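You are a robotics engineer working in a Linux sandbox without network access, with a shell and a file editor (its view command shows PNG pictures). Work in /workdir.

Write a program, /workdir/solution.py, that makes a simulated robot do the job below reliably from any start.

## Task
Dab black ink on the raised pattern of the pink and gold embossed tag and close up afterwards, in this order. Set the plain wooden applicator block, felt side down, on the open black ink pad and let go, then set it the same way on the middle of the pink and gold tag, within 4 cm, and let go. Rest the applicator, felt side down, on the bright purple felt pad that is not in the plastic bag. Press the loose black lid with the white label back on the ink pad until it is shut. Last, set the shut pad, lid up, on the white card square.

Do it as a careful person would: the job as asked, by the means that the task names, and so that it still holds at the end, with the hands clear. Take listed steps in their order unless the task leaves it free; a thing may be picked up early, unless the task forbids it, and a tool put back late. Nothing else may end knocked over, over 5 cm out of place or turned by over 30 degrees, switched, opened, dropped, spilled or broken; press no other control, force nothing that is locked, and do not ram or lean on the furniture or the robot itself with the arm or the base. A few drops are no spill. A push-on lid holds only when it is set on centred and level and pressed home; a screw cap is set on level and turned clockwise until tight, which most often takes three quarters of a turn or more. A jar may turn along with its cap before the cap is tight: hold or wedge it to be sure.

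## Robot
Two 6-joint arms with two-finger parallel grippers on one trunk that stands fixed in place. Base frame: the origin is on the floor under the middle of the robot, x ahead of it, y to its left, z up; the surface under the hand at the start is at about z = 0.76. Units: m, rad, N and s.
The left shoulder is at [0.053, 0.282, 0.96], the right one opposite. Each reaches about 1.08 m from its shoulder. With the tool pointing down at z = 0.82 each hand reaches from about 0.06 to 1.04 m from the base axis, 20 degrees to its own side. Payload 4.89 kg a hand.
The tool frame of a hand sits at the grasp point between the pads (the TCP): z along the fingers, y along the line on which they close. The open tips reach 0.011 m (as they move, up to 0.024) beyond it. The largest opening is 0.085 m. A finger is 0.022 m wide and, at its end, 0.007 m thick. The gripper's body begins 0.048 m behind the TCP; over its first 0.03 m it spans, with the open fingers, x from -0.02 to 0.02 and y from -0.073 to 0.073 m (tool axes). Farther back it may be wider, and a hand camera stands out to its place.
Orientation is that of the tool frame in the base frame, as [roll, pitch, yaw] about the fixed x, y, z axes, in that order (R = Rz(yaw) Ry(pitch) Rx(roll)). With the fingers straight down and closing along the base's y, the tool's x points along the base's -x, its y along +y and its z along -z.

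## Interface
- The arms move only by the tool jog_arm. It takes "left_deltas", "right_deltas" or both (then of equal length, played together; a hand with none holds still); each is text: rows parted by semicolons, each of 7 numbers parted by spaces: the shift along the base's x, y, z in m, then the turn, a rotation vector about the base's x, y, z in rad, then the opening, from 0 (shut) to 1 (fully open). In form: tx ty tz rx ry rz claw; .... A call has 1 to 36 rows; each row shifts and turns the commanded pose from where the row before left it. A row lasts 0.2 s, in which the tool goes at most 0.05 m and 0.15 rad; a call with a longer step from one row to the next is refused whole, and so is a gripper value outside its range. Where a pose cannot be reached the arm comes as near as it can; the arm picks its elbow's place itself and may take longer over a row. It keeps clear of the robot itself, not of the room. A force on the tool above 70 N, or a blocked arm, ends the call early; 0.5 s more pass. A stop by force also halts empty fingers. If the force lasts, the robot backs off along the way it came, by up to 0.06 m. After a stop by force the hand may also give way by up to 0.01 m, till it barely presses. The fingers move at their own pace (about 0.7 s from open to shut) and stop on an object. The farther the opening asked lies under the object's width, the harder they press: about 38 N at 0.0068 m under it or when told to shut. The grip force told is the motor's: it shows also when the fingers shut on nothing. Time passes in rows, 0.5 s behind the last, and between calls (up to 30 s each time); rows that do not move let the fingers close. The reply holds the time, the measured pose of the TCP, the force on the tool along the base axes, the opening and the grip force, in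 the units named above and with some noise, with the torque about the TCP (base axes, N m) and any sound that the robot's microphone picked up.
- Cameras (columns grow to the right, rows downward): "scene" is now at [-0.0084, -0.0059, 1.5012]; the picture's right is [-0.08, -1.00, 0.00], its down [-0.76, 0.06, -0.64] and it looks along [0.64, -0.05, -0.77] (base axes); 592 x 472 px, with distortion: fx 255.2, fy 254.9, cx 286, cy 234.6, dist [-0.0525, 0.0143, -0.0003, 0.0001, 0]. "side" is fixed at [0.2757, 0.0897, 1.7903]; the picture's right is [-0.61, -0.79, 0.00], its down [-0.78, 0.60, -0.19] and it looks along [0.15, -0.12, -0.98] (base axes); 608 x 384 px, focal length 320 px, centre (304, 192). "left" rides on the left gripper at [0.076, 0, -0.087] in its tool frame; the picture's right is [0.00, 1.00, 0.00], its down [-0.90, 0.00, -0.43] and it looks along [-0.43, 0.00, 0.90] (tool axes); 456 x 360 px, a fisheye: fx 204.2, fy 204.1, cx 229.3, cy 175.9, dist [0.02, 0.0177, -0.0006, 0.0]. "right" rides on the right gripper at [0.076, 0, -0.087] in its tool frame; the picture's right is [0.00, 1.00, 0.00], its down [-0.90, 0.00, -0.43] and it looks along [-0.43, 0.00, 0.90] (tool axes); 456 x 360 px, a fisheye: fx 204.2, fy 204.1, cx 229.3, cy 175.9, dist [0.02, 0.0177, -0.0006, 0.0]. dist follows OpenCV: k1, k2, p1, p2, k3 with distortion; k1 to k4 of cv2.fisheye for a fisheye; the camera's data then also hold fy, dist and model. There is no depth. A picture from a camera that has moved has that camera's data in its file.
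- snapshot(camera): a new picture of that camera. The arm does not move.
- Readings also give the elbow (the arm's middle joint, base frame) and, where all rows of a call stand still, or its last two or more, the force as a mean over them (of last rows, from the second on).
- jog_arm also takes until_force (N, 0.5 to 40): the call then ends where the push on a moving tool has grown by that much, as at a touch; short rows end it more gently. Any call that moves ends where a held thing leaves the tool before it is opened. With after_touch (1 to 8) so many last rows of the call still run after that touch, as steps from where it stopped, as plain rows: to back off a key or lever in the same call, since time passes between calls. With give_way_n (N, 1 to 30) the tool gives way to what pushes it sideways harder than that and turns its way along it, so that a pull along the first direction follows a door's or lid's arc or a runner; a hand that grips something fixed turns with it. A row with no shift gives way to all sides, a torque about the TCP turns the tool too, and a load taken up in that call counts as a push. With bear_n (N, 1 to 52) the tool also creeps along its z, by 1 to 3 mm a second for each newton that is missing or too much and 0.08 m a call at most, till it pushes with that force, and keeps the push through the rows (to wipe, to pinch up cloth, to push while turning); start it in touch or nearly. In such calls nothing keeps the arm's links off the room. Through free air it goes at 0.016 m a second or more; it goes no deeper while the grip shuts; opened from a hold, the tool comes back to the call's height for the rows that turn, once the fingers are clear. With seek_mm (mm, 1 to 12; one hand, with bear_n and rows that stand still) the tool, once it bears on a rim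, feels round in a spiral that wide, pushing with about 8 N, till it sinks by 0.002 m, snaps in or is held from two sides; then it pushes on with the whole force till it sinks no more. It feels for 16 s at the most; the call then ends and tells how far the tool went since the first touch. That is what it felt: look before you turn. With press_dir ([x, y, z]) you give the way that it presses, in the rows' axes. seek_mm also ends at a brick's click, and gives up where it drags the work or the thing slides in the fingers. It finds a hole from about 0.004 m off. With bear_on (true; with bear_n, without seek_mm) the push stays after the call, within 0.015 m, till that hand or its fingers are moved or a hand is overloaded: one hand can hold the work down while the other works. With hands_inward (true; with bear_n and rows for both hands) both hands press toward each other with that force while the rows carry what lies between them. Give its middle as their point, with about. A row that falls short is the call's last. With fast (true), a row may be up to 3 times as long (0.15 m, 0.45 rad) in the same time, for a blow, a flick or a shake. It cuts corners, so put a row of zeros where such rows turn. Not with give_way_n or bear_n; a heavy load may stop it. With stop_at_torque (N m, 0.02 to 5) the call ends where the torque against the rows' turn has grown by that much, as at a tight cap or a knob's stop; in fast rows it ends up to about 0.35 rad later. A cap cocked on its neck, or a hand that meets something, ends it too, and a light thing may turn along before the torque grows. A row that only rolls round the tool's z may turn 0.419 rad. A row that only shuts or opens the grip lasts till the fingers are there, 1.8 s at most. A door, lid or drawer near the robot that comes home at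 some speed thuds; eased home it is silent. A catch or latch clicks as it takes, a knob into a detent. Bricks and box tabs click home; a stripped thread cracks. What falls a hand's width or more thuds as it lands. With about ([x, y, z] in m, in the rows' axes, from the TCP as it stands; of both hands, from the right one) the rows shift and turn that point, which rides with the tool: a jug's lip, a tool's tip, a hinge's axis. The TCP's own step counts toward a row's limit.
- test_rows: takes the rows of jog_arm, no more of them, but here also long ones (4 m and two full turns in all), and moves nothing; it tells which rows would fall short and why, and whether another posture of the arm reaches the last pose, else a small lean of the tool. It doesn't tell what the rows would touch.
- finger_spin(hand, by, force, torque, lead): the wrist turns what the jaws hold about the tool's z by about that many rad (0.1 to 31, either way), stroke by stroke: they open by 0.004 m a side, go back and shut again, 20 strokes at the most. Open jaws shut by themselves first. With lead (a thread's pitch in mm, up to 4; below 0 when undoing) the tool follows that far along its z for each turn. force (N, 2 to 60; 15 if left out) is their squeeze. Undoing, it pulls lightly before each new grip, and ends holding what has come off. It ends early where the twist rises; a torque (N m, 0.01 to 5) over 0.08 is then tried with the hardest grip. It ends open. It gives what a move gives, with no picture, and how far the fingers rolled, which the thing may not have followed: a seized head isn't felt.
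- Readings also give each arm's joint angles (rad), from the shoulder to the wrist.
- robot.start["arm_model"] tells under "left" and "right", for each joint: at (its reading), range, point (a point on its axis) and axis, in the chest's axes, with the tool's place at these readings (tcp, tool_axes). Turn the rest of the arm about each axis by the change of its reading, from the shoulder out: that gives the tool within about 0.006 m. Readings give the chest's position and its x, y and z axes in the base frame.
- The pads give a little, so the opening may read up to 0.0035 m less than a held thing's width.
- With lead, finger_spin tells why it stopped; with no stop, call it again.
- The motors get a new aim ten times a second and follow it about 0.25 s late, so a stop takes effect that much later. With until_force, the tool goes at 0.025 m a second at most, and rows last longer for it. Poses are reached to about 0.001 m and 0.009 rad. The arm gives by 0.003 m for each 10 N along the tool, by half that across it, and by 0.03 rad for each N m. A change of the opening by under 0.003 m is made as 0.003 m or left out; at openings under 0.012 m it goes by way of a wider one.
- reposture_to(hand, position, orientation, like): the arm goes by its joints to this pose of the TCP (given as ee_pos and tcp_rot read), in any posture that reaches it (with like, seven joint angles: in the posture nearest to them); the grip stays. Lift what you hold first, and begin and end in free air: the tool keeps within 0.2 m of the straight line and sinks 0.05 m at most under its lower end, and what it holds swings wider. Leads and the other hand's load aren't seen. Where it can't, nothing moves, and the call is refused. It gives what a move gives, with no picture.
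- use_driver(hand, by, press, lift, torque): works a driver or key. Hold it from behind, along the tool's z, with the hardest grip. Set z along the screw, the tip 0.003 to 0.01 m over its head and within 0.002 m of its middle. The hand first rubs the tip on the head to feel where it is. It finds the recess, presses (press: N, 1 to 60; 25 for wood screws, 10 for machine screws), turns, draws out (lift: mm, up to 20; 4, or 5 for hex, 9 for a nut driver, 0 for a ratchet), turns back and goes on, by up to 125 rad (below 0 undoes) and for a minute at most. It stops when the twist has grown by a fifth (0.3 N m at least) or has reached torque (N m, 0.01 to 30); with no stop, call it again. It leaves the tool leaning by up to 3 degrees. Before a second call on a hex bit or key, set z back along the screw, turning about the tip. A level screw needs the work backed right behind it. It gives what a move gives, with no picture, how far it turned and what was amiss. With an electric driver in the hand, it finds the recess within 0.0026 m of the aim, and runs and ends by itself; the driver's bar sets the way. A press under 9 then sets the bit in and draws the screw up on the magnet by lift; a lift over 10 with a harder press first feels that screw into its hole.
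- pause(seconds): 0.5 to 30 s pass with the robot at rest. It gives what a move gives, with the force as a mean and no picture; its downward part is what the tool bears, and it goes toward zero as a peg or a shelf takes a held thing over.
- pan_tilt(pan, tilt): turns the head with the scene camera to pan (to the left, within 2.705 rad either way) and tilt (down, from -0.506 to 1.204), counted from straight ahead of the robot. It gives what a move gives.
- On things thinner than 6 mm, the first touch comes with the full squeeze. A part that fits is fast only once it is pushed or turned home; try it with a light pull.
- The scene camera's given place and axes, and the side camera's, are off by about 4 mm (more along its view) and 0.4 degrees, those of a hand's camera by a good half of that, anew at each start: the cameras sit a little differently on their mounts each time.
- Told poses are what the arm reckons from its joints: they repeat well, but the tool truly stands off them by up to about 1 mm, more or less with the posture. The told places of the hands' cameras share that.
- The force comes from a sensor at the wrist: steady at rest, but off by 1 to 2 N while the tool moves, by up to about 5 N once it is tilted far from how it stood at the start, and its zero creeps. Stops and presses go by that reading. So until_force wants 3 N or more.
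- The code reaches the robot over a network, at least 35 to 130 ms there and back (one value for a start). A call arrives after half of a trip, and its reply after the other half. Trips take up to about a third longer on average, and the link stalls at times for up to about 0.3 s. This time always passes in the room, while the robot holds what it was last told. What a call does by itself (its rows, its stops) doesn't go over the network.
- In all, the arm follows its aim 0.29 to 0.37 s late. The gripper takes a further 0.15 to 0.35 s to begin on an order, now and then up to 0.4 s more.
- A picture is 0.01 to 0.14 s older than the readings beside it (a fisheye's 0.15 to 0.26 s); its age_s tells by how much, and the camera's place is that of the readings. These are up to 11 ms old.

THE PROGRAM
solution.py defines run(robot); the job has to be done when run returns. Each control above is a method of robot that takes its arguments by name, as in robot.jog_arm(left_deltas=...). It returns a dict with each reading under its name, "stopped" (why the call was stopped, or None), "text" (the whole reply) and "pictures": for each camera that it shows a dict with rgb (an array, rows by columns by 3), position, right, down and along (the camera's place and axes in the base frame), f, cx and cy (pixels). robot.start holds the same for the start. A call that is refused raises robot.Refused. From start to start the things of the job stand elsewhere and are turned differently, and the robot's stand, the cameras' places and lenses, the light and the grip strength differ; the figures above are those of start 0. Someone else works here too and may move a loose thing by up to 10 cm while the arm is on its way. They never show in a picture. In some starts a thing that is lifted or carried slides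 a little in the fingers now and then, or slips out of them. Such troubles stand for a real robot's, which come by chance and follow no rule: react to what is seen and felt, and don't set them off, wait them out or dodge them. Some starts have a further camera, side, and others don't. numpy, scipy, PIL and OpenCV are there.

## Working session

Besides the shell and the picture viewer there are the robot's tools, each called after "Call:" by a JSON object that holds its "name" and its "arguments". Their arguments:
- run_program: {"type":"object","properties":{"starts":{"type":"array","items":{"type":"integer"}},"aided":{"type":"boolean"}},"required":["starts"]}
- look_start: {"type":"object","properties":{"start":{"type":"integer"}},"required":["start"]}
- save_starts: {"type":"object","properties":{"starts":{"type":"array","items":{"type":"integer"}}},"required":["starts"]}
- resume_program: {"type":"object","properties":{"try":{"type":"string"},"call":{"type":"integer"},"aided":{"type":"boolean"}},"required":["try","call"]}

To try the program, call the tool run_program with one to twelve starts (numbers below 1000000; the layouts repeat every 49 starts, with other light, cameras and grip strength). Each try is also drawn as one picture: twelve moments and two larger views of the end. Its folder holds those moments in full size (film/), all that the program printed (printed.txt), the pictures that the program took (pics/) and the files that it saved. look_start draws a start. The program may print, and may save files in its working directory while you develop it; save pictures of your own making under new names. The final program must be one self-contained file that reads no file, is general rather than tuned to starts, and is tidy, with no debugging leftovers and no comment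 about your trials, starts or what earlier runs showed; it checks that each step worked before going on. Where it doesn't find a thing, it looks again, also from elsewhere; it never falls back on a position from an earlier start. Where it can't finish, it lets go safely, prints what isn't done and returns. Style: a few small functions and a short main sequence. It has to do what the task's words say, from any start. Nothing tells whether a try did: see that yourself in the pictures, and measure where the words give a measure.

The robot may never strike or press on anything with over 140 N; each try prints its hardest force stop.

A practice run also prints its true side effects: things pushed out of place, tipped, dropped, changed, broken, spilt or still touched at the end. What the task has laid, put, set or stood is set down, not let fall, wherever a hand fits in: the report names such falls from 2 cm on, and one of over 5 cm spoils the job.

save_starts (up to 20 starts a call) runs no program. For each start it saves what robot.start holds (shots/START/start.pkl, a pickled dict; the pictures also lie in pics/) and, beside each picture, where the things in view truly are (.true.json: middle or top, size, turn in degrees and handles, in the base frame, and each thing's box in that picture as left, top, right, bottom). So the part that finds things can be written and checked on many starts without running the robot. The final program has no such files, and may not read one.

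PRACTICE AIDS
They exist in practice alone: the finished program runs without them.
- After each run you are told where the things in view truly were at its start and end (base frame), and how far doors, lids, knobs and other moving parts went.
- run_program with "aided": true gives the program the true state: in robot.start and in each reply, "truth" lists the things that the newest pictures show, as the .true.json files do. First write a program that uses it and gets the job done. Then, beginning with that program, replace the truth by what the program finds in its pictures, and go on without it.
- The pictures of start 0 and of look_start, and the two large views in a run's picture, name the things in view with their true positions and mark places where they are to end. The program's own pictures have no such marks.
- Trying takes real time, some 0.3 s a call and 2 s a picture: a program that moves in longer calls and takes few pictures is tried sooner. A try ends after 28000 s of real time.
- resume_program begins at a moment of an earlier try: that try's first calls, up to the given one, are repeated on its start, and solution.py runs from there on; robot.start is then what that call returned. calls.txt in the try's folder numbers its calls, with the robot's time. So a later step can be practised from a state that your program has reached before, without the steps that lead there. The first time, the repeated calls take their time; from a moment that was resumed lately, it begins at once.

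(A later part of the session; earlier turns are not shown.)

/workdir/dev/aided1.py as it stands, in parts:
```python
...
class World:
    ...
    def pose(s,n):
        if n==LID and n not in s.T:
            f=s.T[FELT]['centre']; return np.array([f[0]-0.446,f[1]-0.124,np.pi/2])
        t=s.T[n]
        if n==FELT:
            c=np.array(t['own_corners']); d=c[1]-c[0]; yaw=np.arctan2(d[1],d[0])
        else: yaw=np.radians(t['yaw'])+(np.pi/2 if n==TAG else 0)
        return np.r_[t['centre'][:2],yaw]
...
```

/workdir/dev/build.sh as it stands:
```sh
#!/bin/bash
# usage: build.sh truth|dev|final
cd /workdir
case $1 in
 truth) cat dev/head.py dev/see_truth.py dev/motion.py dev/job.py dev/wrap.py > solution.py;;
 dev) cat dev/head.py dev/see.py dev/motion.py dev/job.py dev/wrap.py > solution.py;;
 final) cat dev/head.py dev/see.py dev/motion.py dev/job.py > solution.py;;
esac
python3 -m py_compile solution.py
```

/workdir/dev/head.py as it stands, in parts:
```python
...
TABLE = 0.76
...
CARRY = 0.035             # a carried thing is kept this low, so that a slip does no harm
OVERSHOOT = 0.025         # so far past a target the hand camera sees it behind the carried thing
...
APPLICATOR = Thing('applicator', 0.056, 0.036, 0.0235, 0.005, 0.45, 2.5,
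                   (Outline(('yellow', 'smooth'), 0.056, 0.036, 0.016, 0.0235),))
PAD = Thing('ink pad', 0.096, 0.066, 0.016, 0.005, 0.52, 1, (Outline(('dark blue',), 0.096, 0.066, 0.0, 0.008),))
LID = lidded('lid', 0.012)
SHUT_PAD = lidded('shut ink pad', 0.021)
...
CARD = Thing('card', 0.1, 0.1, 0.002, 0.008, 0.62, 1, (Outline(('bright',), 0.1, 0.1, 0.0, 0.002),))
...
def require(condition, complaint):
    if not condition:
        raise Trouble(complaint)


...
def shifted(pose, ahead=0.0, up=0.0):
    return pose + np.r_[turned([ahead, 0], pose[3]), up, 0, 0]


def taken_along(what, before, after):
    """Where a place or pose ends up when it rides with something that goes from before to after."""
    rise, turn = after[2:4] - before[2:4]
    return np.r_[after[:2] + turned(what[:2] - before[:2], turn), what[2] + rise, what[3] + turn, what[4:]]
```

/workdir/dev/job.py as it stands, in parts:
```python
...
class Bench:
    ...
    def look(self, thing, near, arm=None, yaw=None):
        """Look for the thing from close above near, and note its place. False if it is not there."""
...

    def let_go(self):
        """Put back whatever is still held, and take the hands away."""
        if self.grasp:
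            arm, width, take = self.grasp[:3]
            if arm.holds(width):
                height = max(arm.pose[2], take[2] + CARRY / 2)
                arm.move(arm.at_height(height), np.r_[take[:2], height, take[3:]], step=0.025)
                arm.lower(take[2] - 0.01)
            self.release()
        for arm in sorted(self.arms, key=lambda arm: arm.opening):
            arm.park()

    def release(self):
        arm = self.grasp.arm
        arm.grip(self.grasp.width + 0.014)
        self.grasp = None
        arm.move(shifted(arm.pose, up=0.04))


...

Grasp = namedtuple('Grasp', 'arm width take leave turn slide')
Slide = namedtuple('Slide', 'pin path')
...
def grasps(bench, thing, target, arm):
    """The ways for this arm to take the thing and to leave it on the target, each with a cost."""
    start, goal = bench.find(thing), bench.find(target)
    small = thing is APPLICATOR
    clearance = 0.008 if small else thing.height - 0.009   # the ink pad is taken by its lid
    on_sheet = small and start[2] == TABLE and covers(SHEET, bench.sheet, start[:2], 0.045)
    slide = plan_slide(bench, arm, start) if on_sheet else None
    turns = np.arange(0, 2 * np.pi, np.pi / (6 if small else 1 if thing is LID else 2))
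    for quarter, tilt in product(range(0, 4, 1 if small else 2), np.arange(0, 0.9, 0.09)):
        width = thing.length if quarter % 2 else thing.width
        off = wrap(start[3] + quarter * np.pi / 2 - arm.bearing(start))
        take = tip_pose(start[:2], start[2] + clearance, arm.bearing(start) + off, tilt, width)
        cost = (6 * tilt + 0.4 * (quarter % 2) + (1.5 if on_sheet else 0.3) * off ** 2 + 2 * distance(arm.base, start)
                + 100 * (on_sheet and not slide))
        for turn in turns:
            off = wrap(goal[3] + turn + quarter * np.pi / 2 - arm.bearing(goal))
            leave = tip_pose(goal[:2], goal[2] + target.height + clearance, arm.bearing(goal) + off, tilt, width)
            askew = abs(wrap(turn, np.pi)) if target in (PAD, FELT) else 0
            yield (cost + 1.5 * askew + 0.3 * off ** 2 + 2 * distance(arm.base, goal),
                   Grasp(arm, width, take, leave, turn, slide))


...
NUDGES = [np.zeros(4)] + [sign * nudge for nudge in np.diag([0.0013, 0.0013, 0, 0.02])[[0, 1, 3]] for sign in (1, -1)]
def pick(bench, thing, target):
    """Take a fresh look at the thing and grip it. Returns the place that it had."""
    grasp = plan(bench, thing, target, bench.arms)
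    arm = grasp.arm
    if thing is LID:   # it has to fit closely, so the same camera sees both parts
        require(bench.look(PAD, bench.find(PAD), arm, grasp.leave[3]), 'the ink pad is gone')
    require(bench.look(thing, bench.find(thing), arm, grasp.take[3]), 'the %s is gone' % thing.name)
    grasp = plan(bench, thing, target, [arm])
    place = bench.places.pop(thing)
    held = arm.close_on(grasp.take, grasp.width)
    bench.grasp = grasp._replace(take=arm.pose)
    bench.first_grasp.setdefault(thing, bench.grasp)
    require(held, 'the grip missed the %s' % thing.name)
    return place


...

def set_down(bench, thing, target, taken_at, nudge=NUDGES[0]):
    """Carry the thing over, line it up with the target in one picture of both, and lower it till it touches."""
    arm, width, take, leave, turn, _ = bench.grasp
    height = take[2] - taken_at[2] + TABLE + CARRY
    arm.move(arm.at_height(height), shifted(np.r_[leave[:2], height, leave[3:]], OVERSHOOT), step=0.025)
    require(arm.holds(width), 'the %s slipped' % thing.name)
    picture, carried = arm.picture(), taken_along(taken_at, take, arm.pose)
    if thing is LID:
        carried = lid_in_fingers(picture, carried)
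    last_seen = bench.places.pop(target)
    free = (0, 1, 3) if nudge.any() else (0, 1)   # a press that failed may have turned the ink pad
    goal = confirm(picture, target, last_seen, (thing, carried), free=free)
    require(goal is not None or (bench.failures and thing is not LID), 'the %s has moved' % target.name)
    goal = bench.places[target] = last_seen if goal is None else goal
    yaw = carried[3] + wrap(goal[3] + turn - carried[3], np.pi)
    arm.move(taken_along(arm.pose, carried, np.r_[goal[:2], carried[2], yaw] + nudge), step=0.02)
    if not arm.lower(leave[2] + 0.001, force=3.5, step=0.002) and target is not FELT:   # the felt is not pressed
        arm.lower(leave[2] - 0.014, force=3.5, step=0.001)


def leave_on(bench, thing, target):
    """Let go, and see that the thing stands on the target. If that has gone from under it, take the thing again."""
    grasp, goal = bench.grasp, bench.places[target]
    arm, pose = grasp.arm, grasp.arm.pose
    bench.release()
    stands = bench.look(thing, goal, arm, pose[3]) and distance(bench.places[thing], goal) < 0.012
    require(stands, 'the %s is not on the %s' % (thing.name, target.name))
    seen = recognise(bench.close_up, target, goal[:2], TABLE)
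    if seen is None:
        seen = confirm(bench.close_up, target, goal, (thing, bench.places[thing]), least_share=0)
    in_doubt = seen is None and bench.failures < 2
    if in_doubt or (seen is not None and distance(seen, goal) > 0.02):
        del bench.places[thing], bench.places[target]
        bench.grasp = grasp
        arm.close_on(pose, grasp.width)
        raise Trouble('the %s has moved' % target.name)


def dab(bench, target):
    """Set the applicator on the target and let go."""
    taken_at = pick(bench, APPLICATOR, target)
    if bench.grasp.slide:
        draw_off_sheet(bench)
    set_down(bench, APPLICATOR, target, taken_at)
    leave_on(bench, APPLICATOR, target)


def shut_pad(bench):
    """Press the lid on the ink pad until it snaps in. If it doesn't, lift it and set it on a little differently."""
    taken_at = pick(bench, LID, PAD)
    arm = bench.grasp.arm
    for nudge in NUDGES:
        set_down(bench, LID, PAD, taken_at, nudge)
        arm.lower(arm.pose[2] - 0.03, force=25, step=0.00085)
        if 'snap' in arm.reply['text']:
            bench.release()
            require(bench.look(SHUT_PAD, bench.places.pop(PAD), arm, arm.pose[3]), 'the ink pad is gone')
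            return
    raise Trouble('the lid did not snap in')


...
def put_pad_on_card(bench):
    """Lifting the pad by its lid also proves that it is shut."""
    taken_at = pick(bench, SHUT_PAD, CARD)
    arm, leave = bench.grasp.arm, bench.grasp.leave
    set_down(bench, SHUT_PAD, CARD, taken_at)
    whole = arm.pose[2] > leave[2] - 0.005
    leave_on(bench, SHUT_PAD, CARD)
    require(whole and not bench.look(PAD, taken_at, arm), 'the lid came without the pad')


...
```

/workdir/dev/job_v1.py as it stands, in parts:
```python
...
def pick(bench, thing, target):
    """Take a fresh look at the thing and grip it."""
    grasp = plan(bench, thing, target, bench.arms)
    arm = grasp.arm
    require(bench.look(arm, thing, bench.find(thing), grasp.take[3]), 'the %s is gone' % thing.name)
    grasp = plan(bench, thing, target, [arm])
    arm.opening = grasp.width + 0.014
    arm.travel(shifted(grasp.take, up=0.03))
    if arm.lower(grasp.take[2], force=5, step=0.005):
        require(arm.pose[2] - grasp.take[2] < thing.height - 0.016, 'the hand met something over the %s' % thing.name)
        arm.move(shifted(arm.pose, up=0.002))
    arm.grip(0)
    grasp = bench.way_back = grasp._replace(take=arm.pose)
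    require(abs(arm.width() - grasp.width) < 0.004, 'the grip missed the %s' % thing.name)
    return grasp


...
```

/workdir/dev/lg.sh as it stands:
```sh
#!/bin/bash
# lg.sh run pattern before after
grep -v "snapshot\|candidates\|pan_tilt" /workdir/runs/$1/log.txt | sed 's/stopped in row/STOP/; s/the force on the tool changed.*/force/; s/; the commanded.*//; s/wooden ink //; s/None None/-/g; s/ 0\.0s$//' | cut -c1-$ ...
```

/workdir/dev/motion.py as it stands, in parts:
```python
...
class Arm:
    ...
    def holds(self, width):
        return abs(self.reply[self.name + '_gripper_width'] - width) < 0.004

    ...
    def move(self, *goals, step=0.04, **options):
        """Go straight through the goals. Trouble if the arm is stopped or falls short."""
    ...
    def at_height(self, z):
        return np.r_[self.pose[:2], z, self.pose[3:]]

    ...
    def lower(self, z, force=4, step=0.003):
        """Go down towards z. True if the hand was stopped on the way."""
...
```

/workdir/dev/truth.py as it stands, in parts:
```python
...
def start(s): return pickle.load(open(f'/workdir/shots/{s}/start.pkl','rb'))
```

Call:
{"name": "run_program", "arguments": {"starts": [246,249,255,259,260,262], "aided": true}}

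```text
start 246: the program ran to its end; ended at 454 s after 212 calls; force stops 0; side effects: silver tag was pushed out of place; picture: runs/054_start246/film.png
truly, at the start (base frame, m): wooden ink applicator middle [0.937, 0.068, 0.773], turned 156.0 degrees; black ink pad middle [0.572, -0.227, 0.768], turned -23.0 degrees; inked embossed tag middle [0.352, 0.228, 0.761], turned -79.0 degrees; purple felt pad middle [0.866, 0.124, 0.761], its own corners [[0.841, 0.131, 0.761], [0.866, 0.103, 0.761], [0.886, 0.113, 0.761], [0.868, 0.147, 0.761]], 100% lying open; white mount board square middle [0.318, -0.231, 0.761], turned -133.0 degrees; fluted lid middle [0.621, 0.339, 0.78], turned -120.0 degrees; embossing powder jar middle [0.621, 0.339, 0.771], turned -120.0 degrees; stained craft sheet middle [0.698, 0.125, 0.76], its own corners [[0.552, 0.226, 0.76], [0.566, 0.006, 0.76], [0.844, 0.024, 0.76], [0.83, 0.244, 0.76]], 100% lying open; press lever middle [0.818, -0.385, 0.997], turned to -0.0 degrees (shut 0.0, open 80.0); green felt pad middle [0.744, 0.335, 0.77], its own corners [[0.723, 0.345, 0.766], [0.739, 0.313, 0.771], [0.764, 0.323, 0.774], [0.751, 0.357, 0.77]], 100% lying open; foil tape roll middle [0.706, 0.397, 0.768], turned -90.0 degrees; tan felt pad middle [0.74, 0.337, 0.767], its own corners [[0.722, 0.353, 0.763], [0.734, 0.316, 0.768], [0.757, 0.323, 0.771], [0.749, 0.359, 0.766]], 100% lying open; ink pad lid middle [0.42, 0.0, 0.766], turned -90.0 degrees; clean felt pad middle [0.745, 0.327, 0.763], its own corners [[0.735, 0.348, 0.762], [0.721, 0.326, 0.764], [0.755, 0.307, 0.765], [0.77, 0.328, 0.762]], 100% lying open; upper die middle [0.762, -0.385, 0.848], slid to -0.0 (shut 0.0, open 0.038); speckled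 grey felt pad middle [0.776, 0.245, 0.762], its own corners [[0.753, 0.261, 0.761], [0.754, 0.232, 0.762], [0.798, 0.23, 0.762], [0.798, 0.258, 0.761]], 100% lying open
truly, at the end (base frame, m): wooden ink applicator middle [0.87, 0.126, 0.776], turned 102.0 degrees; black ink pad middle [0.317, -0.231, 0.77], turned 48.0 degrees; inked embossed tag middle [0.352, 0.228, 0.761], turned -79.0 degrees; purple felt pad middle [0.868, 0.129, 0.761], its own corners [[0.849, 0.146, 0.761], [0.859, 0.11, 0.761], [0.881, 0.111, 0.761], [0.879, 0.149, 0.761]], 100% lying open; white mount board square middle [0.318, -0.231, 0.761], turned -133.0 degrees; ink pad lid middle [0.317, -0.231, 0.777], turned -133.0 degrees; fluted lid middle [0.621, 0.339, 0.78], turned -120.0 degrees; embossing powder jar middle [0.621, 0.339, 0.771], turned -120.0 degrees; foil tape roll middle [0.706, 0.397, 0.768], turned -90.0 degrees
truly, parts that move: press lever turns from 0 (shut) to 80 (open) degrees: -0 at the start, -0 to -0 on the way, -0 at the end; upper die slides from 0 (shut) to 38 (open) mm: -0 at the start, -0 to -0 on the way, -0 at the end; heat tool switch slides from 0 (shut) to 10 (open) mm: 0 at the start, 0 to 0 on the way, 0 at the end
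Could not set the applicator on the ink pad: the ink pad has moved
Could not set the applicator on the tag: the tag has moved
Could not rest the applicator on the purple felt: the purple felt has moved
Could not set the ink pad on the card: the card has moved

start 249: the program ran to its end; ended at 704 s after 309 calls; force stops 0; side effects: powder jar was pushed out of place; picture: runs/054_start249/film.png
truly, at the start (base frame, m): wooden ink applicator middle [0.912, 0.069, 0.773], turned 148.0 degrees; black ink pad middle [0.616, -0.168, 0.768], turned -113.0 degrees; inked embossed tag middle [0.475, 0.4, 0.761], turned 76.0 degrees; purple felt pad middle [0.866, 0.124, 0.761], its own corners [[0.841, 0.131, 0.761], [0.866, 0.103, 0.761], [0.886, 0.113, 0.761], [0.868, 0.147, 0.761]], 100% lying open; white mount board square middle [0.441, -0.333, 0.761], turned -9.0 degrees; upper die middle [0.762, -0.385, 0.848], slid to -0.0 (shut 0.0, open 0.038); press lever middle [0.818, -0.385, 0.997], turned to -0.0 degrees (shut 0.0, open 80.0); fluted lid middle [0.621, 0.339, 0.78], turned -120.0 degrees; stained craft sheet middle [0.698, 0.125, 0.76], its own corners [[0.552, 0.226, 0.76], [0.566, 0.006, 0.76], [0.844, 0.024, 0.76], [0.83, 0.244, 0.76]], 100% lying open; embossing powder jar middle [0.621, 0.339, 0.771], turned -120.0 degrees; speckled grey felt pad middle [0.776, 0.245, 0.762], its own corners [[0.753, 0.261, 0.761], [0.754, 0.232, 0.762], [0.798, 0.23, 0.762], [0.798, 0.258, 0.761]], 100% lying open; green felt pad middle [0.744, 0.335, 0.77], its own corners [[0.723, 0.345, 0.766], [0.739, 0.313, 0.771], [0.764, 0.323, 0.774], [0.751, 0.357, 0.77]], 100% lying open; tan felt pad middle [0.74, 0.337, 0.767], its own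 corners [[0.722, 0.353, 0.763], [0.734, 0.316, 0.768], [0.757, 0.323, 0.771], [0.749, 0.359, 0.766]], 100% lying open; clean felt pad middle [0.752, 0.329, 0.767], its own corners [[0.742, 0.343, 0.764], [0.739, 0.314, 0.766], [0.762, 0.314, 0.769], [0.767, 0.344, 0.769]], 100% lying open; clean felt pad middle [0.745, 0.327, 0.763], its own corners [[0.735, 0.348, 0.762], [0.721, 0.326, 0.764], [0.755, 0.307, 0.765], [0.77, 0.328, 0.762]], 100% lying open; black felt pad middle [0.794, 0.208, 0.762], its own corners [[0.775, 0.223, 0.762], [0.775, 0.195, 0.762], [0.811, 0.192, 0.762], [0.817, 0.222, 0.762]], 100% lying open
truly, at the end (base frame, m): wooden ink applicator middle [0.866, 0.122, 0.776], turned -50.0 degrees; black ink pad middle [0.441, -0.33, 0.77], turned 171.0 degrees; inked embossed tag middle [0.475, 0.4, 0.761], turned 76.0 degrees; purple felt pad middle [0.866, 0.124, 0.761], its own corners [[0.841, 0.131, 0.761], [0.866, 0.103, 0.761], [0.886, 0.113, 0.761], [0.868, 0.147, 0.761]], 100% lying open; white mount board square middle [0.441, -0.333, 0.761], turned -9.0 degrees; ink pad lid middle [0.441, -0.33, 0.777], turned 171.0 degrees; fluted lid middle [0.582, 0.396, 0.78], turned -173.0 degrees; embossing powder jar middle [0.582, 0.396, 0.771], turned -173.0 degrees; foil tape roll middle [0.706, 0.397, 0.768], turned -90.0 degrees
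truly, parts that move: upper die slides from 0 (shut) to 38 (open) mm: -0 at the start, -0 to -0 on the way, -0 at the end; press lever turns from 0 (shut) to 80 (open) degrees: -0 at the start, -0 to -0 on the way, -0 at the end; heat tool switch slides from 0 (shut) to 10 (open) mm: 0 at the start, 0 to 0 on the way, 0 at the end
Could not set the applicator on the ink pad: the ink pad has moved
Could not set the applicator on the tag: the tag has moved
Could not rest the applicator on the purple felt: the purple felt has moved
Could not rest the applicator on the purple felt: stopped in row 11 (left hand): the held thing left the tool; the commanded pose is now the measured 
Could not shut the ink pad: the ink pad has moved
Could not set the ink pad on the card: the card has moved
Could not set the ink pad on the card: the lid came without the pad

start 255: the program ran to its end; ended at 428 s after 189 calls; force stops 0; side effects: none; picture: runs/054_start255/film.png
truly, at the start (base frame, m): wooden ink applicator middle [1.008, 0.052, 0.773], turned -88.0 degrees; black ink pad middle [0.564, -0.149, 0.768], turned -140.0 degrees; inked embossed tag middle [0.493, 0.367, 0.761], turned 61.0 degrees; purple felt pad middle [0.916, 0.124, 0.761], its own corners [[0.891, 0.131, 0.761], [0.916, 0.103, 0.761], [0.936, 0.113, 0.761], [0.918, 0.147, 0.761]], 100% lying open; white mount board square middle [0.388, -0.33, 0.761], turned -84.0 degrees; fluted lid middle [0.671, 0.339, 0.78], turned -120.0 degrees; embossing powder jar middle [0.671, 0.339, 0.771], turned -120.0 degrees; upper die middle [0.812, -0.385, 0.848], slid to -0.0 (shut 0.0, open 0.038); green felt pad middle [0.794, 0.335, 0.77], its own corners [[0.773, 0.345, 0.766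], [0.789, 0.313, 0.771], [0.814, 0.323, 0.774], [0.801, 0.357, 0.77]], 100% lying open; lamp head middle [0.785, 0.398, 1.303], turned to -0.0 degrees (shut -30.0, open 30.0); tan felt pad middle [0.79, 0.337, 0.767], its own corners [[0.772, 0.353, 0.763], [0.784, 0.316, 0.768], [0.807, 0.323, 0.771], [0.799, 0.359, 0.766]], 100% lying open; clean felt pad middle [0.802, 0.329, 0.767], its own corners [[0.792, 0.343, 0.764], [0.789, 0.314, 0.766], [0.812, 0.314, 0.769], [0.817, 0.344, 0.769]], 100% lying open; clean felt pad middle [0.795, 0.327, 0.763], its own corners [[0.785, 0.348, 0.762], [0.771, 0.326, 0.764], [0.805, 0.306, 0.765], [0.82, 0.328, 0.762]], 100% lying open; foil tape roll middle [0.756, 0.397, 0.768], turned -90.0 degrees; press lever middle [0.868, -0.385, 0.997], turned to -0.0 degrees (shut 0.0, open 80.0); speckled grey felt pad middle [0.826, 0.245, 0.762], its own corners [[0.803, 0.261, 0.761], [0.804, 0.232, 0.762], [0.848, 0.23, 0.762], [0.848, 0.258, 0.761]], 100% lying open
truly, at the end (base frame, m): wooden ink applicator middle [0.884, 0.123, 0.774], turned -52.0 degrees; black ink pad middle [0.388, -0.331, 0.77], turned -173.0 degrees; inked embossed tag middle [0.493, 0.368, 0.761], turned 61.0 degrees; purple felt pad middle [0.917, 0.124, 0.761], its own corners [[0.892, 0.131, 0.761], [0.917, 0.103, 0.761], [0.936, 0.113, 0.761], [0.918, 0.147, 0.761]], 100% lying open; white mount board square middle [0.388, -0.33, 0.761], turned -84.0 degrees; ink pad lid middle [0.388, -0.331, 0.777], turned -173.0 degrees; fluted lid middle [0.671, 0.339, 0.78], turned -120.0 degrees; embossing powder jar middle [0.671, 0.339, 0.771], turned -120.0 degrees
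truly, parts that move: upper die slides from 0 (shut) to 38 (open) mm: -0 at the start, -0 to -0 on the way, -0 at the end; lamp head turns from -30 (shut) to 30 (open) degrees: -0 at the start, -0 to -0 on the way, -0 at the end; press lever turns from 0 (shut) to 80 (open) degrees: -0 at the start, -0 to -0 on the way, -0 at the end; heat tool switch slides from 0 (shut) to 10 (open) mm: 0 at the start, 0 to 0 on the way, 0 at the end
Could not set the applicator on the ink pad: the ink pad has moved
Could not set the applicator on the tag: the tag has moved
Could not set the ink pad on the card: the card has moved

start 259: the program ran to its end; ended at 511 s after 218 calls; force stops 0; side effects: silver tag was pushed out of place; picture: runs/054_start259/film.png
truly, at the start (base frame, m): wooden ink applicator middle [0.93, 0.041, 0.773], turned -142.0 degrees; black ink pad middle [0.619, -0.178, 0.768], turned -65.0 degrees; inked embossed tag middle [0.317, 0.164, 0.761], turned 120.0 degrees; purple felt pad middle [0.866, 0.124, 0.761], its own corners [[0.841, 0.131, 0.761], [0.866, 0.103, 0.761], [0.886, 0.113, 0.761], [0.868, 0.147, 0.761]], 100% lying open; white mount board square middle [0.336, -0.192, 0.761], turned -3.0 degrees; press lever middle [0.818, -0.385, 0.997], turned to -0.0 degrees (shut 0.0, open 80.0); upper die middle [0.762, -0.385, 0.848], slid to -0.0 (shut 0.0, open 0.038); fluted lid middle [0.621, 0.339, 0.78], turned -120.0 degrees; embossing powder jar middle [0.621, 0.339, 0.771], turned -120.0 degrees; stained craft sheet middle [0.698, 0.125, 0.76], its own corners [[0.552, 0.226, 0.76], [0.566, 0.006, 0.76], [0.844, 0.024, 0.76], [0.83, 0.244, 0.76]], 100% lying open; lamp head middle [0.735, 0.398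, 1.303], turned to -0.0 degrees (shut -30.0, open 30.0); embossing press middle [0.77, -0.385, 0.837], turned -90.0 degrees; green felt pad middle [0.744, 0.335, 0.77], its own corners [[0.723, 0.345, 0.766], [0.739, 0.313, 0.771], [0.764, 0.323, 0.774], [0.751, 0.357, 0.77]], 100% lying open; smooth foil tag middle [0.78, -0.211, 0.761], turned -94.0 degrees; clean felt pad middle [0.745, 0.327, 0.763], its own corners [[0.735, 0.348, 0.762], [0.721, 0.326, 0.764], [0.755, 0.307, 0.765], [0.77, 0.328, 0.762]], 100% lying open; clean felt pad middle [0.752, 0.329, 0.767], its own corners [[0.742, 0.343, 0.764], [0.739, 0.314, 0.766], [0.762, 0.314, 0.769], [0.767, 0.344, 0.769]], 100% lying open
truly, at the end (base frame, m): wooden ink applicator middle [0.869, 0.124, 0.776], turned -53.0 degrees; black ink pad middle [0.335, -0.19, 0.77], turned 177.0 degrees; inked embossed tag middle [0.317, 0.164, 0.761], turned 120.0 degrees; purple felt pad middle [0.867, 0.125, 0.761], its own corners [[0.843, 0.133, 0.761], [0.867, 0.103, 0.761], [0.887, 0.113, 0.761], [0.869, 0.147, 0.761]], 100% lying open; white mount board square middle [0.336, -0.192, 0.761], turned -3.0 degrees; fluted lid middle [0.621, 0.339, 0.78], turned -120.0 degrees; embossing powder jar middle [0.621, 0.339, 0.771], turned -120.0 degrees; ink pad lid middle [0.335, -0.19, 0.777], turned 177.0 degrees; foil tape roll middle [0.706, 0.397, 0.768], turned -90.0 degrees
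truly, parts that move: press lever turns from 0 (shut) to 80 (open) degrees: -0 at the start, -0 to -0 on the way, -0 at the end; upper die slides from 0 (shut) to 38 (open) mm: -0 at the start, -0 to -0 on the way, -0 at the end; lamp head turns from -30 (shut) to 30 (open) degrees: -0 at the start, -0 to -0 on the way, -0 at the end; heat tool switch slides from 0 (shut) to 10 (open) mm: 0 at the start, 0 to 0 on the way, 0 at the end
Could not set the applicator on the ink pad: the ink pad has moved
Could not set the applicator on the tag: the tag has moved
Could not rest the applicator on the purple felt: the purple felt has moved
Could not set the ink pad on the card: the card has moved

start 260: the program ran to its end; ended at 529 s after 231 calls; force stops 0; side effects: none; picture: runs/054_start260/film.png
truly, at the start (base frame, m): wooden ink applicator middle [0.635, 0.073, 0.773], turned -89.0 degrees; black ink pad middle [0.677, -0.153, 0.768], turned -5.0 degrees; inked embossed tag middle [0.463, 0.374, 0.761], turned 80.0 degrees; purple felt pad middle [0.966, 0.124, 0.761], its own corners [[0.941, 0.131, 0.761], [0.966, 0.103, 0.761], [0.986, 0.113, 0.761], [0.968, 0.147, 0.761]], 100% lying open; white mount board square middle [0.527, -0.236, 0.761], turned -47.0 degrees; fluted lid middle [0.721, 0.339, 0.78], turned -120.0 degrees; embossing powder jar middle [0.721, 0.339, 0.771], turned -120.0 degrees; ink pad lid middle [0.52, 0.0, 0.766], turned -90.0 degrees; upper die middle [0.862, -0.385, 0.848], slid to -0.0 (shut 0.0, open 0.038); lamp head middle [0.835, 0.397, 1.303], turned to -0.0 degrees (shut -30.0, open 30.0); press lever middle [0.918, -0.385, 0.997], turned to -0.0 degrees (shut 0.0, open 80.0); embossing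 press middle [0.87, -0.385, 0.837], turned -90.0 degrees; foil tape roll middle [0.806, 0.397, 0.768], turned -90.0 degrees; stained craft sheet middle [0.798, 0.125, 0.76], its own corners [[0.652, 0.226, 0.76], [0.666, 0.006, 0.76], [0.944, 0.024, 0.76], [0.93, 0.244, 0.76]], 100% lying open; smooth foil tag middle [0.88, -0.211, 0.761], turned -94.0 degrees; green felt pad middle [0.844, 0.335, 0.77], its own corners [[0.823, 0.345, 0.766], [0.839, 0.313, 0.771], [0.864, 0.323, 0.774], [0.851, 0.357, 0.77]], 100% lying open
truly, at the end (base frame, m): wooden ink applicator middle [0.967, 0.12, 0.776], turned -51.0 degrees; black ink pad middle [0.526, -0.233, 0.77], turned 42.0 degrees; inked embossed tag middle [0.462, 0.373, 0.761], turned 80.0 degrees; purple felt pad middle [0.967, 0.124, 0.761], its own corners [[0.942, 0.131, 0.761], [0.967, 0.103, 0.761], [0.987, 0.114, 0.761], [0.968, 0.147, 0.761]], 100% lying open; white mount board square middle [0.527, -0.236, 0.761], turned -47.0 degrees; ink pad lid middle [0.526, -0.233, 0.777], turned 42.0 degrees
truly, parts that move: upper die slides from 0 (shut) to 38 (open) mm: -0 at the start, -0 to -0 on the way, -0 at the end; lamp head turns from -30 (shut) to 30 (open) degrees: -0 at the start, -0 to -0 on the way, -0 at the end; press lever turns from 0 (shut) to 80 (open) degrees: -0 at the start, -0 to -0 on the way, -0 at the end; heat tool switch slides from 0 (shut) to 10 (open) mm: 0 at the start, 0 to 0 on the way, 0 at the end
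Could not set the applicator on the ink pad: the ink pad has moved
Could not set the applicator on the tag: the tag has moved
Could not rest the applicator on the purple felt: the purple felt has moved
Could not set the ink pad on the card: the card has moved

start 262: the program ran to its end; ended at 509 s after 224 calls; force stops 0; side effects: none; picture: runs/054_start262/film.png
truly, at the start (base frame, m): wooden ink applicator middle [0.976, -0.056, 0.773], turned -6.0 degrees; black ink pad middle [0.567, -0.177, 0.768], turned -60.0 degrees; inked embossed tag middle [0.368, 0.158, 0.761], turned -148.0 degrees; purple felt pad middle [0.866, 0.074, 0.761], its own corners [[0.841, 0.081, 0.761], [0.866, 0.053, 0.761], [0.886, 0.063, 0.761], [0.868, 0.097, 0.761]], 100% lying open; white mount board square middle [0.41, -0.215, 0.761], turned 38.0 degrees; press lever middle [0.818, -0.435, 0.997], turned to -0.0 degrees (shut 0.0, open 80.0); upper die middle [0.762, -0.435, 0.848], slid to -0.0 (shut 0.0, open 0.038); embossing press middle [0.77, -0.435, 0.837], turned -90.0 degrees; fluted lid middle [0.621, 0.289, 0.78], turned -120.0 degrees; embossing powder jar middle [0.621, 0.289, 0.771], turned -120.0 degrees; smooth foil tag middle [0.78, -0.261, 0.761], turned -94.0 degrees; stained craft sheet middle [0.698, 0.075, 0.76], its own corners [[0.552, 0.176, 0.76], [0.566, -0.044, 0.76], [0.844, -0.026, 0.76], [0.83, 0.194, 0.76]], 100% lying open; green felt pad middle [0.744, 0.285, 0.77], its own corners [[0.723, 0.295, 0.766], [0.739, 0.263, 0.771], [0.763, 0.273, 0.774], [0.751, 0.307, 0.77]], 100% lying open; foil tape roll middle [0.706, 0.347, 0.768], turned -90.0 degrees; tan felt pad middle [0.74, 0.287, 0.767], its own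 corners [[0.722, 0.303, 0.763], [0.734, 0.266, 0.768], [0.757, 0.273, 0.771], [0.749, 0.309, 0.766]], 100% lying open; clean felt pad middle [0.745, 0.277, 0.763], its own corners [[0.735, 0.298, 0.762], [0.721, 0.276, 0.764], [0.755, 0.257, 0.765], [0.77, 0.278, 0.762]], 100% lying open
truly, at the end (base frame, m): wooden ink applicator middle [0.87, 0.071, 0.776], turned -51.0 degrees; black ink pad middle [0.412, -0.215, 0.77], turned 38.0 degrees; inked embossed tag middle [0.368, 0.158, 0.761], turned -148.0 degrees; purple felt pad middle [0.866, 0.074, 0.761], its own corners [[0.841, 0.081, 0.761], [0.866, 0.053, 0.761], [0.886, 0.063, 0.761], [0.868, 0.097, 0.761]], 100% lying open; white mount board square middle [0.41, -0.215, 0.761], turned 38.0 degrees; ink pad lid middle [0.412, -0.215, 0.777], turned 38.0 degrees; fluted lid middle [0.621, 0.289, 0.78], turned -120.0 degrees; embossing powder jar middle [0.621, 0.289, 0.771], turned -120.0 degrees; upper die middle [0.762, -0.435, 0.848], slid to -0.0 (shut 0.0, open 0.038)
truly, parts that move: press lever turns from 0 (shut) to 80 (open) degrees: -0 at the start, -0 to -0 on the way, -0 at the end; upper die slides from 0 (shut) to 38 (open) mm: -0 at the start, -0 to -0 on the way, -0 at the end; heat tool switch slides from 0 (shut) to 10 (open) mm: 0 at the start, 0 to 0 on the way, 0 at the end
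Could not set the applicator on the ink pad: the ink pad has moved
Could not set the applicator on the tag: the tag has moved
Could not rest the applicator on the purple felt: the purple felt has moved
Could not rest the applicator on the purple felt: stopped in row 8 (left hand): the held thing left the tool; the commanded pose is now the measured o
Could not set the ink pad on the card: the card has moved
```

```bash
cd /workdir/dev; for r in 246 259; do echo == $r; M=3 W=170 ./lg.sh 054_start$r "MOVED embossed silver" 3 1; done; echo == 249;  M=2 W=170 ./lg.sh 054_start249 "MOVED embossing powder" 4 1; M=1 W=170 ./lg.sh 054_start249 "shut the ink pad: the ink pad has moved" 8 1;  M=1 W=170 ./lg.sh 054_start249 "lid came" 14 1; echo == 255; M=1 ./lg.sh 054_start255 "FAKE purple" 0 12
```

```text
== 246
   MOVED applicator [0.489, -0.261, 0.773] 157.0 -> [0.938, 0.069, 0.789] 154.0 0 None
   MOVED black ink pad [0.572, -0.227, 0.768] -23.0 -> [0.743, 0.008, 0.768] 12.0 0 None
   MOVED purple felt pad [0.866, 0.124, 0.761] None -> [0.868, 0.129, 0.761] - 0.762
   MOVED embossed silver tag [0.755, -0.099, 0.761] -82.0 -> [0.849, -0.011, 0.761] -159.0 0 None
29 l 10 4 t 71.3 [0.937, 0.0694, 0.795] [-26.   10.3] [0.2, 0.7, 1.7] 0.036 STOP 8 (left hand): force
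== 259
27 r 20  t 66.3 [0.9284, 0.0397, 0.811] [39.  20.5] [0.9, -1.9, -0.4] 0.036
   MOVED applicator [0.524, -0.181, 0.773] 116.0 -> [0.93, 0.041, 0.789] -141.0 0 None
   MOVED black ink pad [0.619, -0.178, 0.768] -65.0 -> [0.708, -0.156, 0.768] -128.0 0 None
   MOVED embossed silver tag [0.755, -0.099, 0.761] -82.0 -> [0.828, -0.089, 0.761] -63.0 0 None
28 r 10 4 t 68.5 [0.928, 0.0393, 0.7953] [39.  20.4] [1.5, -1.1, 0.5] 0.036 STOP 8 (right hand): force
--
   MOVED ink pad lid [0.709, -0.155, 0.801] -127.0 -> [0.709, -0.155, 0.783] -127.0 0 None
158 r 16 3.5 t 375.8 [0.7105, -0.1527, 0.79] [53.1 -0.1] [-0.7, -0.5, 1.4] 0.066 STOP 12 (right hand): force
   MOVED ink pad lid [0.709, -0.155, 0.783] -127.0 -> [0.71, -0.154, 0.776] -127.0 0 None
   MOVED embossed silver tag [0.828, -0.089, 0.761] -63.0 -> [0.831, -0.087, 0.761] -64.0 0 None
159 r 36 25 t 380.2 [0.711, -0.1529, 0.7886] [53.1 -0.1] [-0.1, -0.8, 1.5] 0.066 heard: snap STOP 19 (right hand): force
== 249
PRINT Could not rest the applicator on the purple felt: the purple felt has moved
117 l 20  t 270.0 [0.4944, 0.3959, 0.8093] [76.8  0.2] [-0.2, 0.4, -0.2] 0.036
   MOVED applicator [0.84, 0.103, 0.773] -51.0 -> [0.494, 0.396, 0.785] 77.0 0 None
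   MOVED fluted lid [0.621, 0.339, 0.78] -120.0 -> [0.582, 0.396, 0.78] -173.0 0 None
   MOVED embossing powder jar [0.621, 0.339, 0.771] -120.0 -> [0.582, 0.396, 0.771] -173.0 0 None
118 l 10 4 t 271.8 [0.494, 0.3958, 0.7991] [76.7  0.2] [0.1, -0.2, 1.5] 0.036 STOP 6 (left hand): force
186 r 16 3.5 t 420.7 [0.6275, -0.1653, 0.7864] [58.  -0.3] [0.5, 0.1, 2.0] 0.066 STOP 14 (right hand): force
   MOVED ink pad lid [0.626, -0.167, 0.787] -122.0 -> [0.626, -0.167, 0.777] -122.0 1 None
187 r 36 25 t 424.9 [0.6279, -0.1651, 0.7838] [58.   0.2] [0.7, -0.6, 1.2] 0.0663 STOP 18 (right hand): force
188 r 3  t 426.2 [0.6373, -0.1479, 0.8147] [60.3 -0.1] [0.5, -0.3, -0.2] 0.0663
   MOVED black ink pad [0.626, -0.167, 0.768] -121.0 -> [0.636, -0.15, 0.799] -119.0 0 None
   MOVED ink pad lid [0.626, -0.167, 0.775] -122.0 -> [0.636, -0.15, 0.806] -120.0 1 None
   lid_in_fingers lid [0.636, -0.1479, 0.7972, 4.2002] true [0.636, -0.15, 0.799, -2.094] err 2.1 mm 0.7 deg 0.2s
   confirm ink pad None true [0.636, -0.15, 0.791, -2.077]  0.1s
PRINT Could not shut the ink pad: the ink pad has moved
190 r 12  t 429.8 [0.4182, 0.0017, 0.8153] [90.1 -0.3] [0.2, -0.7, -1.0] 0.0663
   MOVED ink pad lid [0.413, -0.001, 0.777] -89.0 -> [0.463, -0.335, 0.812] 171.0 0 None
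   confirm card [0.4433, -0.3335, 0.76, 2.9845] true [0.441, -0.333, 0.76, -0.157] err 2.3 mm -0.0 deg 0.1s
252 r 2  t 577.6 [0.4427, -0.3333, 0.8242] [-8.8 -0.2] [0.7, 0.1, -0.3] 0.066
   MOVED ink pad lid [0.463, -0.335, 0.812] 171.0 -> [0.441, -0.333, 0.812] 171.0 0 None
253 r 17 3.5 t 581.8 [0.4423, -0.3329, 0.7927] [-8.8 -0.3] [1.0, 0.1, 0.7] 0.066
   MOVED ink pad lid [0.441, -0.333, 0.812] 171.0 -> [0.44, -0.333, 0.781] 171.0 0 None
254 r 16 3.5 t 585.6 [0.4431, -0.3329, 0.7805] [-8.7 -0.2] [0.4, -0.2, 0.4] 0.066 STOP 16 (right hand): force
   MOVED ink pad lid [0.44, -0.333, 0.781] 171.0 -> [0.441, -0.333, 0.768] 171.0 0 None
255 r 1  t 587.0 [0.4431, -0.333, 0.7804] [-8.7 -0.2] [0.0, -0.3, 0.1] 0.0804
256 r 2  t 588.2 [0.4425, -0.333, 0.8207] [-8.7 -0.1] [0.0, -0.4, -0.1] 0.0804
257 r 4  t 589.7 [0.4666, -0.3061, 0.8802] [-8.7 -0.2] [0.1, -0.4, -0.2] 0.0852
   recognise shut ink pad [0.4407, -0.3302, 0.762, 2.9678] true [0.413, -0.001, 0.76, -1.728] err 330.4 mm 89.0 deg 1.7s
   recognise card None true [0.441, -0.333, 0.76, -0.157]  0.1s
   confirm card [0.443, -0.3316, 0.76, 2.9845] true [0.441, -0.333, 0.76, -0.157] err 2.4 mm -0.0 deg 0.1s
PRINT Could not set the ink pad on the card: the lid came without the pad
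259 r 14  t 595.3 [0.359, -0.5188, 0.9997] [ 0.2 -0.2] [0.5, 0.1, -0.3] 0.0852
== 255
PRINT FAKE purple felt 0.032
   confirm purple felt [0.8853, 0.1227, 0.76, 2.2355] true [0.916, 0.124, 0.76, -0.842] err 30.7 mm -3.7 deg
109 l 3  t 257.3 [0.884, 0.124, 0.8273] [-51.9   5.2] [-0.6, -0.4, 0.3] 0.036
   MOVED applicator [0.934, 0.099, 0.808] -52.0 -> [0.884, 0.124, 0.808] -52.0 0 None
110 l 16 3.5 t 261.2 [0.885, 0.1237, 0.7944] [-51.9   5.2] [-0.5, -0.7, 0.6] 0.036
   MOVED applicator [0.884, 0.124, 0.808] -52.0 -> [0.885, 0.123, 0.776] -52.0 0 None
111 l 1  t 262.6 [0.885, 0.1237, 0.7951] [-51.9   5.2] [-0.5, -0.5, 0.5] 0.0499
112 l 2  t 263.7 [0.8847, 0.1239, 0.8344] [-51.9   5.2] [-0.4, -0.5, -0.6] 0.0499
113 l 4  t 265.3 [0.8974, 0.1074, 0.8802] [-51.9   0.3] [-0.4, -0.1, 0.2] 0.0851
   recognise applicator [0.8834, 0.1191, 0.762, 2.2182] true [0.884, 0.123, 0.76, -0.908] err 4.0 mm -0.9 deg 0.3s
   recognise purple felt None true [0.917, 0.124, 0.76, -0.842]  0.2s
   confirm purple felt [0.8853, 0.1227, 0.76, 2.2355] true [0.917, 0.124, 0.76, -0.842] err 31.7 mm -3.7 deg
115 l 23  t 272.8 [0.3599, 0.5193, 0.9994] [0.2 0.1] [-0.2, -1.3, 0.6] 0.0851
```

```bash
cd /workdir/dev; python3 - <<'E'
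s=open('job.py').read()
def rep(a,b):
    global s
    assert s.count(a)==1,(a,s.count(a)); s=s.replace(a,b)
rep('''            arm, width, take = self.grasp[:3]
            if arm.holds(width):
                height = max(arm.pose[2], take[2] + CARRY / 2)
                arm.move(arm.at_height(height), np.r_[take[:2], height, take[3:]], step=0.025)
                arm.lower(take[2] - 0.01)
            self.release()
''','''            if self.grasp.arm.holds(self.grasp.width):
                self.carry(self.grasp.take)
                self.grasp.arm.lower(self.grasp.take[2] - 0.01)
            self.release()
''')
rep('''    def let_go(self):
''','''    def carry(self, pose):
        """Take the held thing low over the table, till the hand is above this pose."""
        arm, height = self.grasp.arm, self.grasp.take[2] - self.grasp.start[2] + TABLE + CARRY
        arm.move(arm.at_height(height), np.r_[pose[:2], height, pose[3:]], step=0.025)

    def let_go(self):
''')
rep("Grasp = namedtuple('Grasp', 'arm width take leave turn slide')","# The thing is gripped at its place start by the hand at take; with the hand at leave it lies on the target at turn.\nGrasp = namedtuple('Grasp', 'arm width start take leave turn slide')")
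rep("Grasp(arm, width, take, leave, turn, slide))","Grasp(arm, width, start, take, leave, turn, slide))")
rep('''    """Take a fresh look at the thing and grip it. Returns the place that it had."""''','''    """Take a fresh look at the thing and grip it."""''')
rep("    place = bench.places.pop(thing)\n    held","    del bench.places[thing]\n    held")
rep("""    require(held, 'the grip missed the %s' % thing.name)
    return place
""","""    require(held, 'the grip missed the %s' % thing.name)
""")
rep("def set_down(bench, thing, target, taken_at, nudge=NUDGES[0]):","def set_down(bench, thing, target, nudge=NUDGES[0]):")
rep('''    arm, width, take, leave, turn, _ = bench.grasp
    height = take[2] - taken_at[2] + TABLE + CARRY
    arm.move(arm.at_height(height), shifted(np.r_[leave[:2], height, leave[3:]], OVERSHOOT), step=0.025)
''','''    arm, width, start, take, leave, turn, _ = bench.grasp
    bench.carry(shifted(leave, OVERSHOOT))
''')
rep("taken_along(taken_at, take, arm.pose)","taken_along(start, take, arm.pose)")
rep("    taken_at = pick(bench, APPLICATOR, target)\n","    pick(bench, APPLICATOR, target)\n")
rep("set_down(bench, APPLICATOR, target, taken_at)","set_down(bench, APPLICATOR, target)")
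rep("    taken_at = pick(bench, LID, PAD)\n","    pick(bench, LID, PAD)\n")
rep("set_down(bench, LID, PAD, taken_at, nudge)","set_down(bench, LID, PAD, nudge)")
rep('''    taken_at = pick(bench, SHUT_PAD, CARD)
    arm, leave = bench.grasp.arm, bench.grasp.leave
    set_down(bench, SHUT_PAD, CARD, taken_at)
    whole = arm.pose[2] > leave[2] - 0.005
    leave_on(bench, SHUT_PAD, CARD)
    require(whole and not bench.look(PAD, taken_at, arm), 'the lid came without the pad')
''','''    pick(bench, SHUT_PAD, CARD)
    grasp = bench.grasp
    set_down(bench, SHUT_PAD, CARD)
    whole = grasp.arm.pose[2] > grasp.leave[2] - 0.005
    leave_on(bench, SHUT_PAD, CARD)
    require(whole and not bench.look(PAD, grasp.start, grasp.arm), 'the lid came without the pad')
''')
open('job.py','w').write(s)
E
./build.sh dev; awk 'length>120' head.py see.py motion.py job.py; M=1 W=170 ./lg.sh 054_start249 "shut the ink pad: the ink pad has moved" 22 60 | grep -v "^[0-9]* [rl] [0-9]*  t" | cut -c1-150
```

```text
   MOVED ink pad lid [0.636, -0.15, 0.806] -120.0 -> [0.623, -0.167, 0.803] -121.0 1 None
179 r 10 3.5 t 404.2 [0.6251, -0.1658, 0.7968] [59.1 -0.1] [0.2, 0.2, -0.3] 0.066
   MOVED ink pad lid [0.623, -0.167, 0.803] -121.0 -> [0.624, -0.168, 0.785] -121.0 1 None
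180 r 16 3.5 t 407.2 [0.6248, -0.166, 0.7887] [59.1 -0.4] [0.6, -0.5, 0.9] 0.066 STOP 12 (right hand): force
   MOVED ink pad lid [0.624, -0.168, 0.785] -121.0 -> [0.623, -0.168, 0.777] -121.0 0 None
181 r 36 25 t 411.8 [0.6259, -0.1656, 0.7858] [58.9  0.2] [0.3, -0.5, 3.2] 0.066 STOP 20 (right hand): force
   MOVED ink pad lid [0.625, -0.168, 0.777] -121.0 -> [0.636, -0.15, 0.804] -120.0 1 None
   lid_in_fingers lid [0.6357, -0.1474, 0.7953, 4.1988] true [0.636, -0.15, 0.797, -2.094] err 2.6 mm 0.6 deg 0.2s
   confirm ink pad [0.6253, -0.1661, 0.76, 1.0173] true [0.626, -0.169, 0.76, -2.129] err 3.0 mm 0.3 deg 0.1s
   MOVED ink pad lid [0.636, -0.15, 0.804] -120.0 -> [0.625, -0.167, 0.805] -122.0 1 None
185 r 10 3.5 t 417.4 [0.627, -0.1652, 0.796] [58.  -0.2] [0.0, -0.5, 0.5] 0.066
   MOVED ink pad lid [0.625, -0.167, 0.805] -122.0 -> [0.626, -0.167, 0.787] -122.0 1 None
186 r 16 3.5 t 420.7 [0.6275, -0.1653, 0.7864] [58.  -0.3] [0.5, 0.1, 2.0] 0.066 STOP 14 (right hand): force
   MOVED ink pad lid [0.626, -0.167, 0.787] -122.0 -> [0.626, -0.167, 0.777] -122.0 1 None
187 r 36 25 t 424.9 [0.6279, -0.1651, 0.7838] [58.   0.2] [0.7, -0.6, 1.2] 0.0663 STOP 18 (right hand): force
   MOVED black ink pad [0.626, -0.167, 0.768] -121.0 -> [0.636, -0.15, 0.799] -119.0 0 None
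   MOVED ink pad lid [0.626, -0.167, 0.775] -122.0 -> [0.636, -0.15, 0.806] -120.0 1 None
   lid_in_fingers lid [0.636, -0.1479, 0.7972, 4.2002] true [0.636, -0.15, 0.799, -2.094] err 2.1 mm 0.7 deg 0.2s
   confirm ink pad None true [0.636, -0.15, 0.791, -2.077]  0.1s
PRINT Could not shut the ink pad: the ink pad has moved
   MOVED black ink pad [0.636, -0.15, 0.799] -119.0 -> [0.418, -0.001, 0.8] -89.0 1 None
   MOVED ink pad lid [0.636, -0.15, 0.806] -120.0 -> [0.418, -0.001, 0.806] -90.0 1 None
191 r 16 4 t 432.8 [0.4182, 0.0017, 0.7864] [90.  -0.2] [0.8, -0.4, 1.4] 0.066 STOP 12 (right hand): force
   MOVED black ink pad [0.418, -0.001, 0.8] -89.0 -> [0.418, -0.001, 0.768] -99.0 0 None
   MOVED ink pad lid [0.418, -0.001, 0.806] -90.0 -> [0.418, -0.001, 0.778] -90.0 1 None
   recognise fallen lid None true [0.418, -0.001, 0.771, -1.571]  0.4s
   recognise fallen lid None true [0.418, -0.001, 0.771, -1.571]  0.4s
   recognise ink pad None true [0.418, -0.001, 0.76, -1.728]  0.2s
   recognise ink pad None true [0.418, -0.001, 0.76, -1.728]  0.2s
   recognise shut ink pad [0.4176, -0.0006, 0.76, 4.7146] true [0.418, -0.001, 0.76, -1.728] err 0.6 mm 9.1 deg 1.7s
   recognise card [0.442, -0.3324, 0.76, 2.9844] true [0.441, -0.333, 0.76, -0.157] err 1.1 mm -0.0 deg 0.2s
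   PLAN shut ink pad card right 0.066 [ 4.180e-01 -1.000e-03  7.890e-01  1.573e+00  0.000e+00] [ 0.442 -0.332  0.791 -0.157  0.   ] 0.0 None 3.8s
   recognise shut ink pad [0.4168, 0.0004, 0.76, 4.7142] true [0.418, -0.001, 0.76, -1.728] err 1.8 mm 9.1 deg 1.7s
   PLAN shut ink pad card right 0.066 [0.417 0.    0.789 1.573 0.   ] [ 0.442 -0.332  0.791 -0.157  0.   ] 0.0 None
214 r 7 5 t 486.6 [0.4163, 0.0005, 0.7901] [90.  -0.1] [0.5, -0.1, 0.1] 0.0801
   MOVED ink pad lid [0.416, -0.001, 0.777] -90.0 -> [0.464, -0.335, 0.812] 171.0 0 None
PRINT FAKE card 0.064
   confirm card [0.507, -0.3291, 0.76, 2.9844] true [0.441, -0.333, 0.76, -0.157] err 66.1 mm -0.0 deg 0.1s
   MOVED ink pad lid [0.464, -0.335, 0.812] 171.0 -> [0.504, -0.328, 0.812] 171.0 0 None
219 r 17 3.5 t 498.4 [0.5063, -0.3285, 0.7924] [-8.8 -0.3] [0.8, 0.7, 0.2] 0.066
   MOVED ink pad lid [0.504, -0.328, 0.812] 171.0 -> [0.504, -0.328, 0.78] 171.0 0 None
220 r 16 3.5 t 502.2 [0.5064, -0.3283, 0.7805] [-8.8 -0.3] [0.4, -0.4, 0.7] 0.066 STOP 16 (right hand): force
   MOVED ink pad lid [0.504, -0.328, 0.78] 171.0 -> [0.504, -0.328, 0.768] 171.0 0 None
   recognise shut ink pad [0.5057, -0.3294, 0.762, 2.9863] true [0.416, -0.001, 0.76, -1.745] err 340.5 mm -88.9 deg 1.7s
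   recognise card None true [0.441, -0.333, 0.76, -0.157]  0.1s
   confirm card None true [0.441, -0.333, 0.76, -0.157]  0.1s
226 r 7 5 t 512.9 [0.5061, -0.3284, 0.7803] [-8.8 -0.2] [0.6, -0.3, 0.5] 0.0804
PRINT Could not set the ink pad on the card: the card has moved
   MOVED ink pad lid [0.505, -0.328, 0.768] 171.0 -> [0.415, 0.0, 0.794] -90.0 2 None
229 r 10 4 t 521.3 [0.4163, 0.0015, 0.7908] [90.2 -0. ] [0.4, -0.1, 0.8] 0.066 STOP 8 (right hand): force
   MOVED ink pad lid [0.415, 0.0, 0.794] -90.0 -> [0.416, 0.0, 0.778] -90.0 1 None
   recognise ink pad None true [0.416, 0.0, 0.76, -1.728]  0.3s
```

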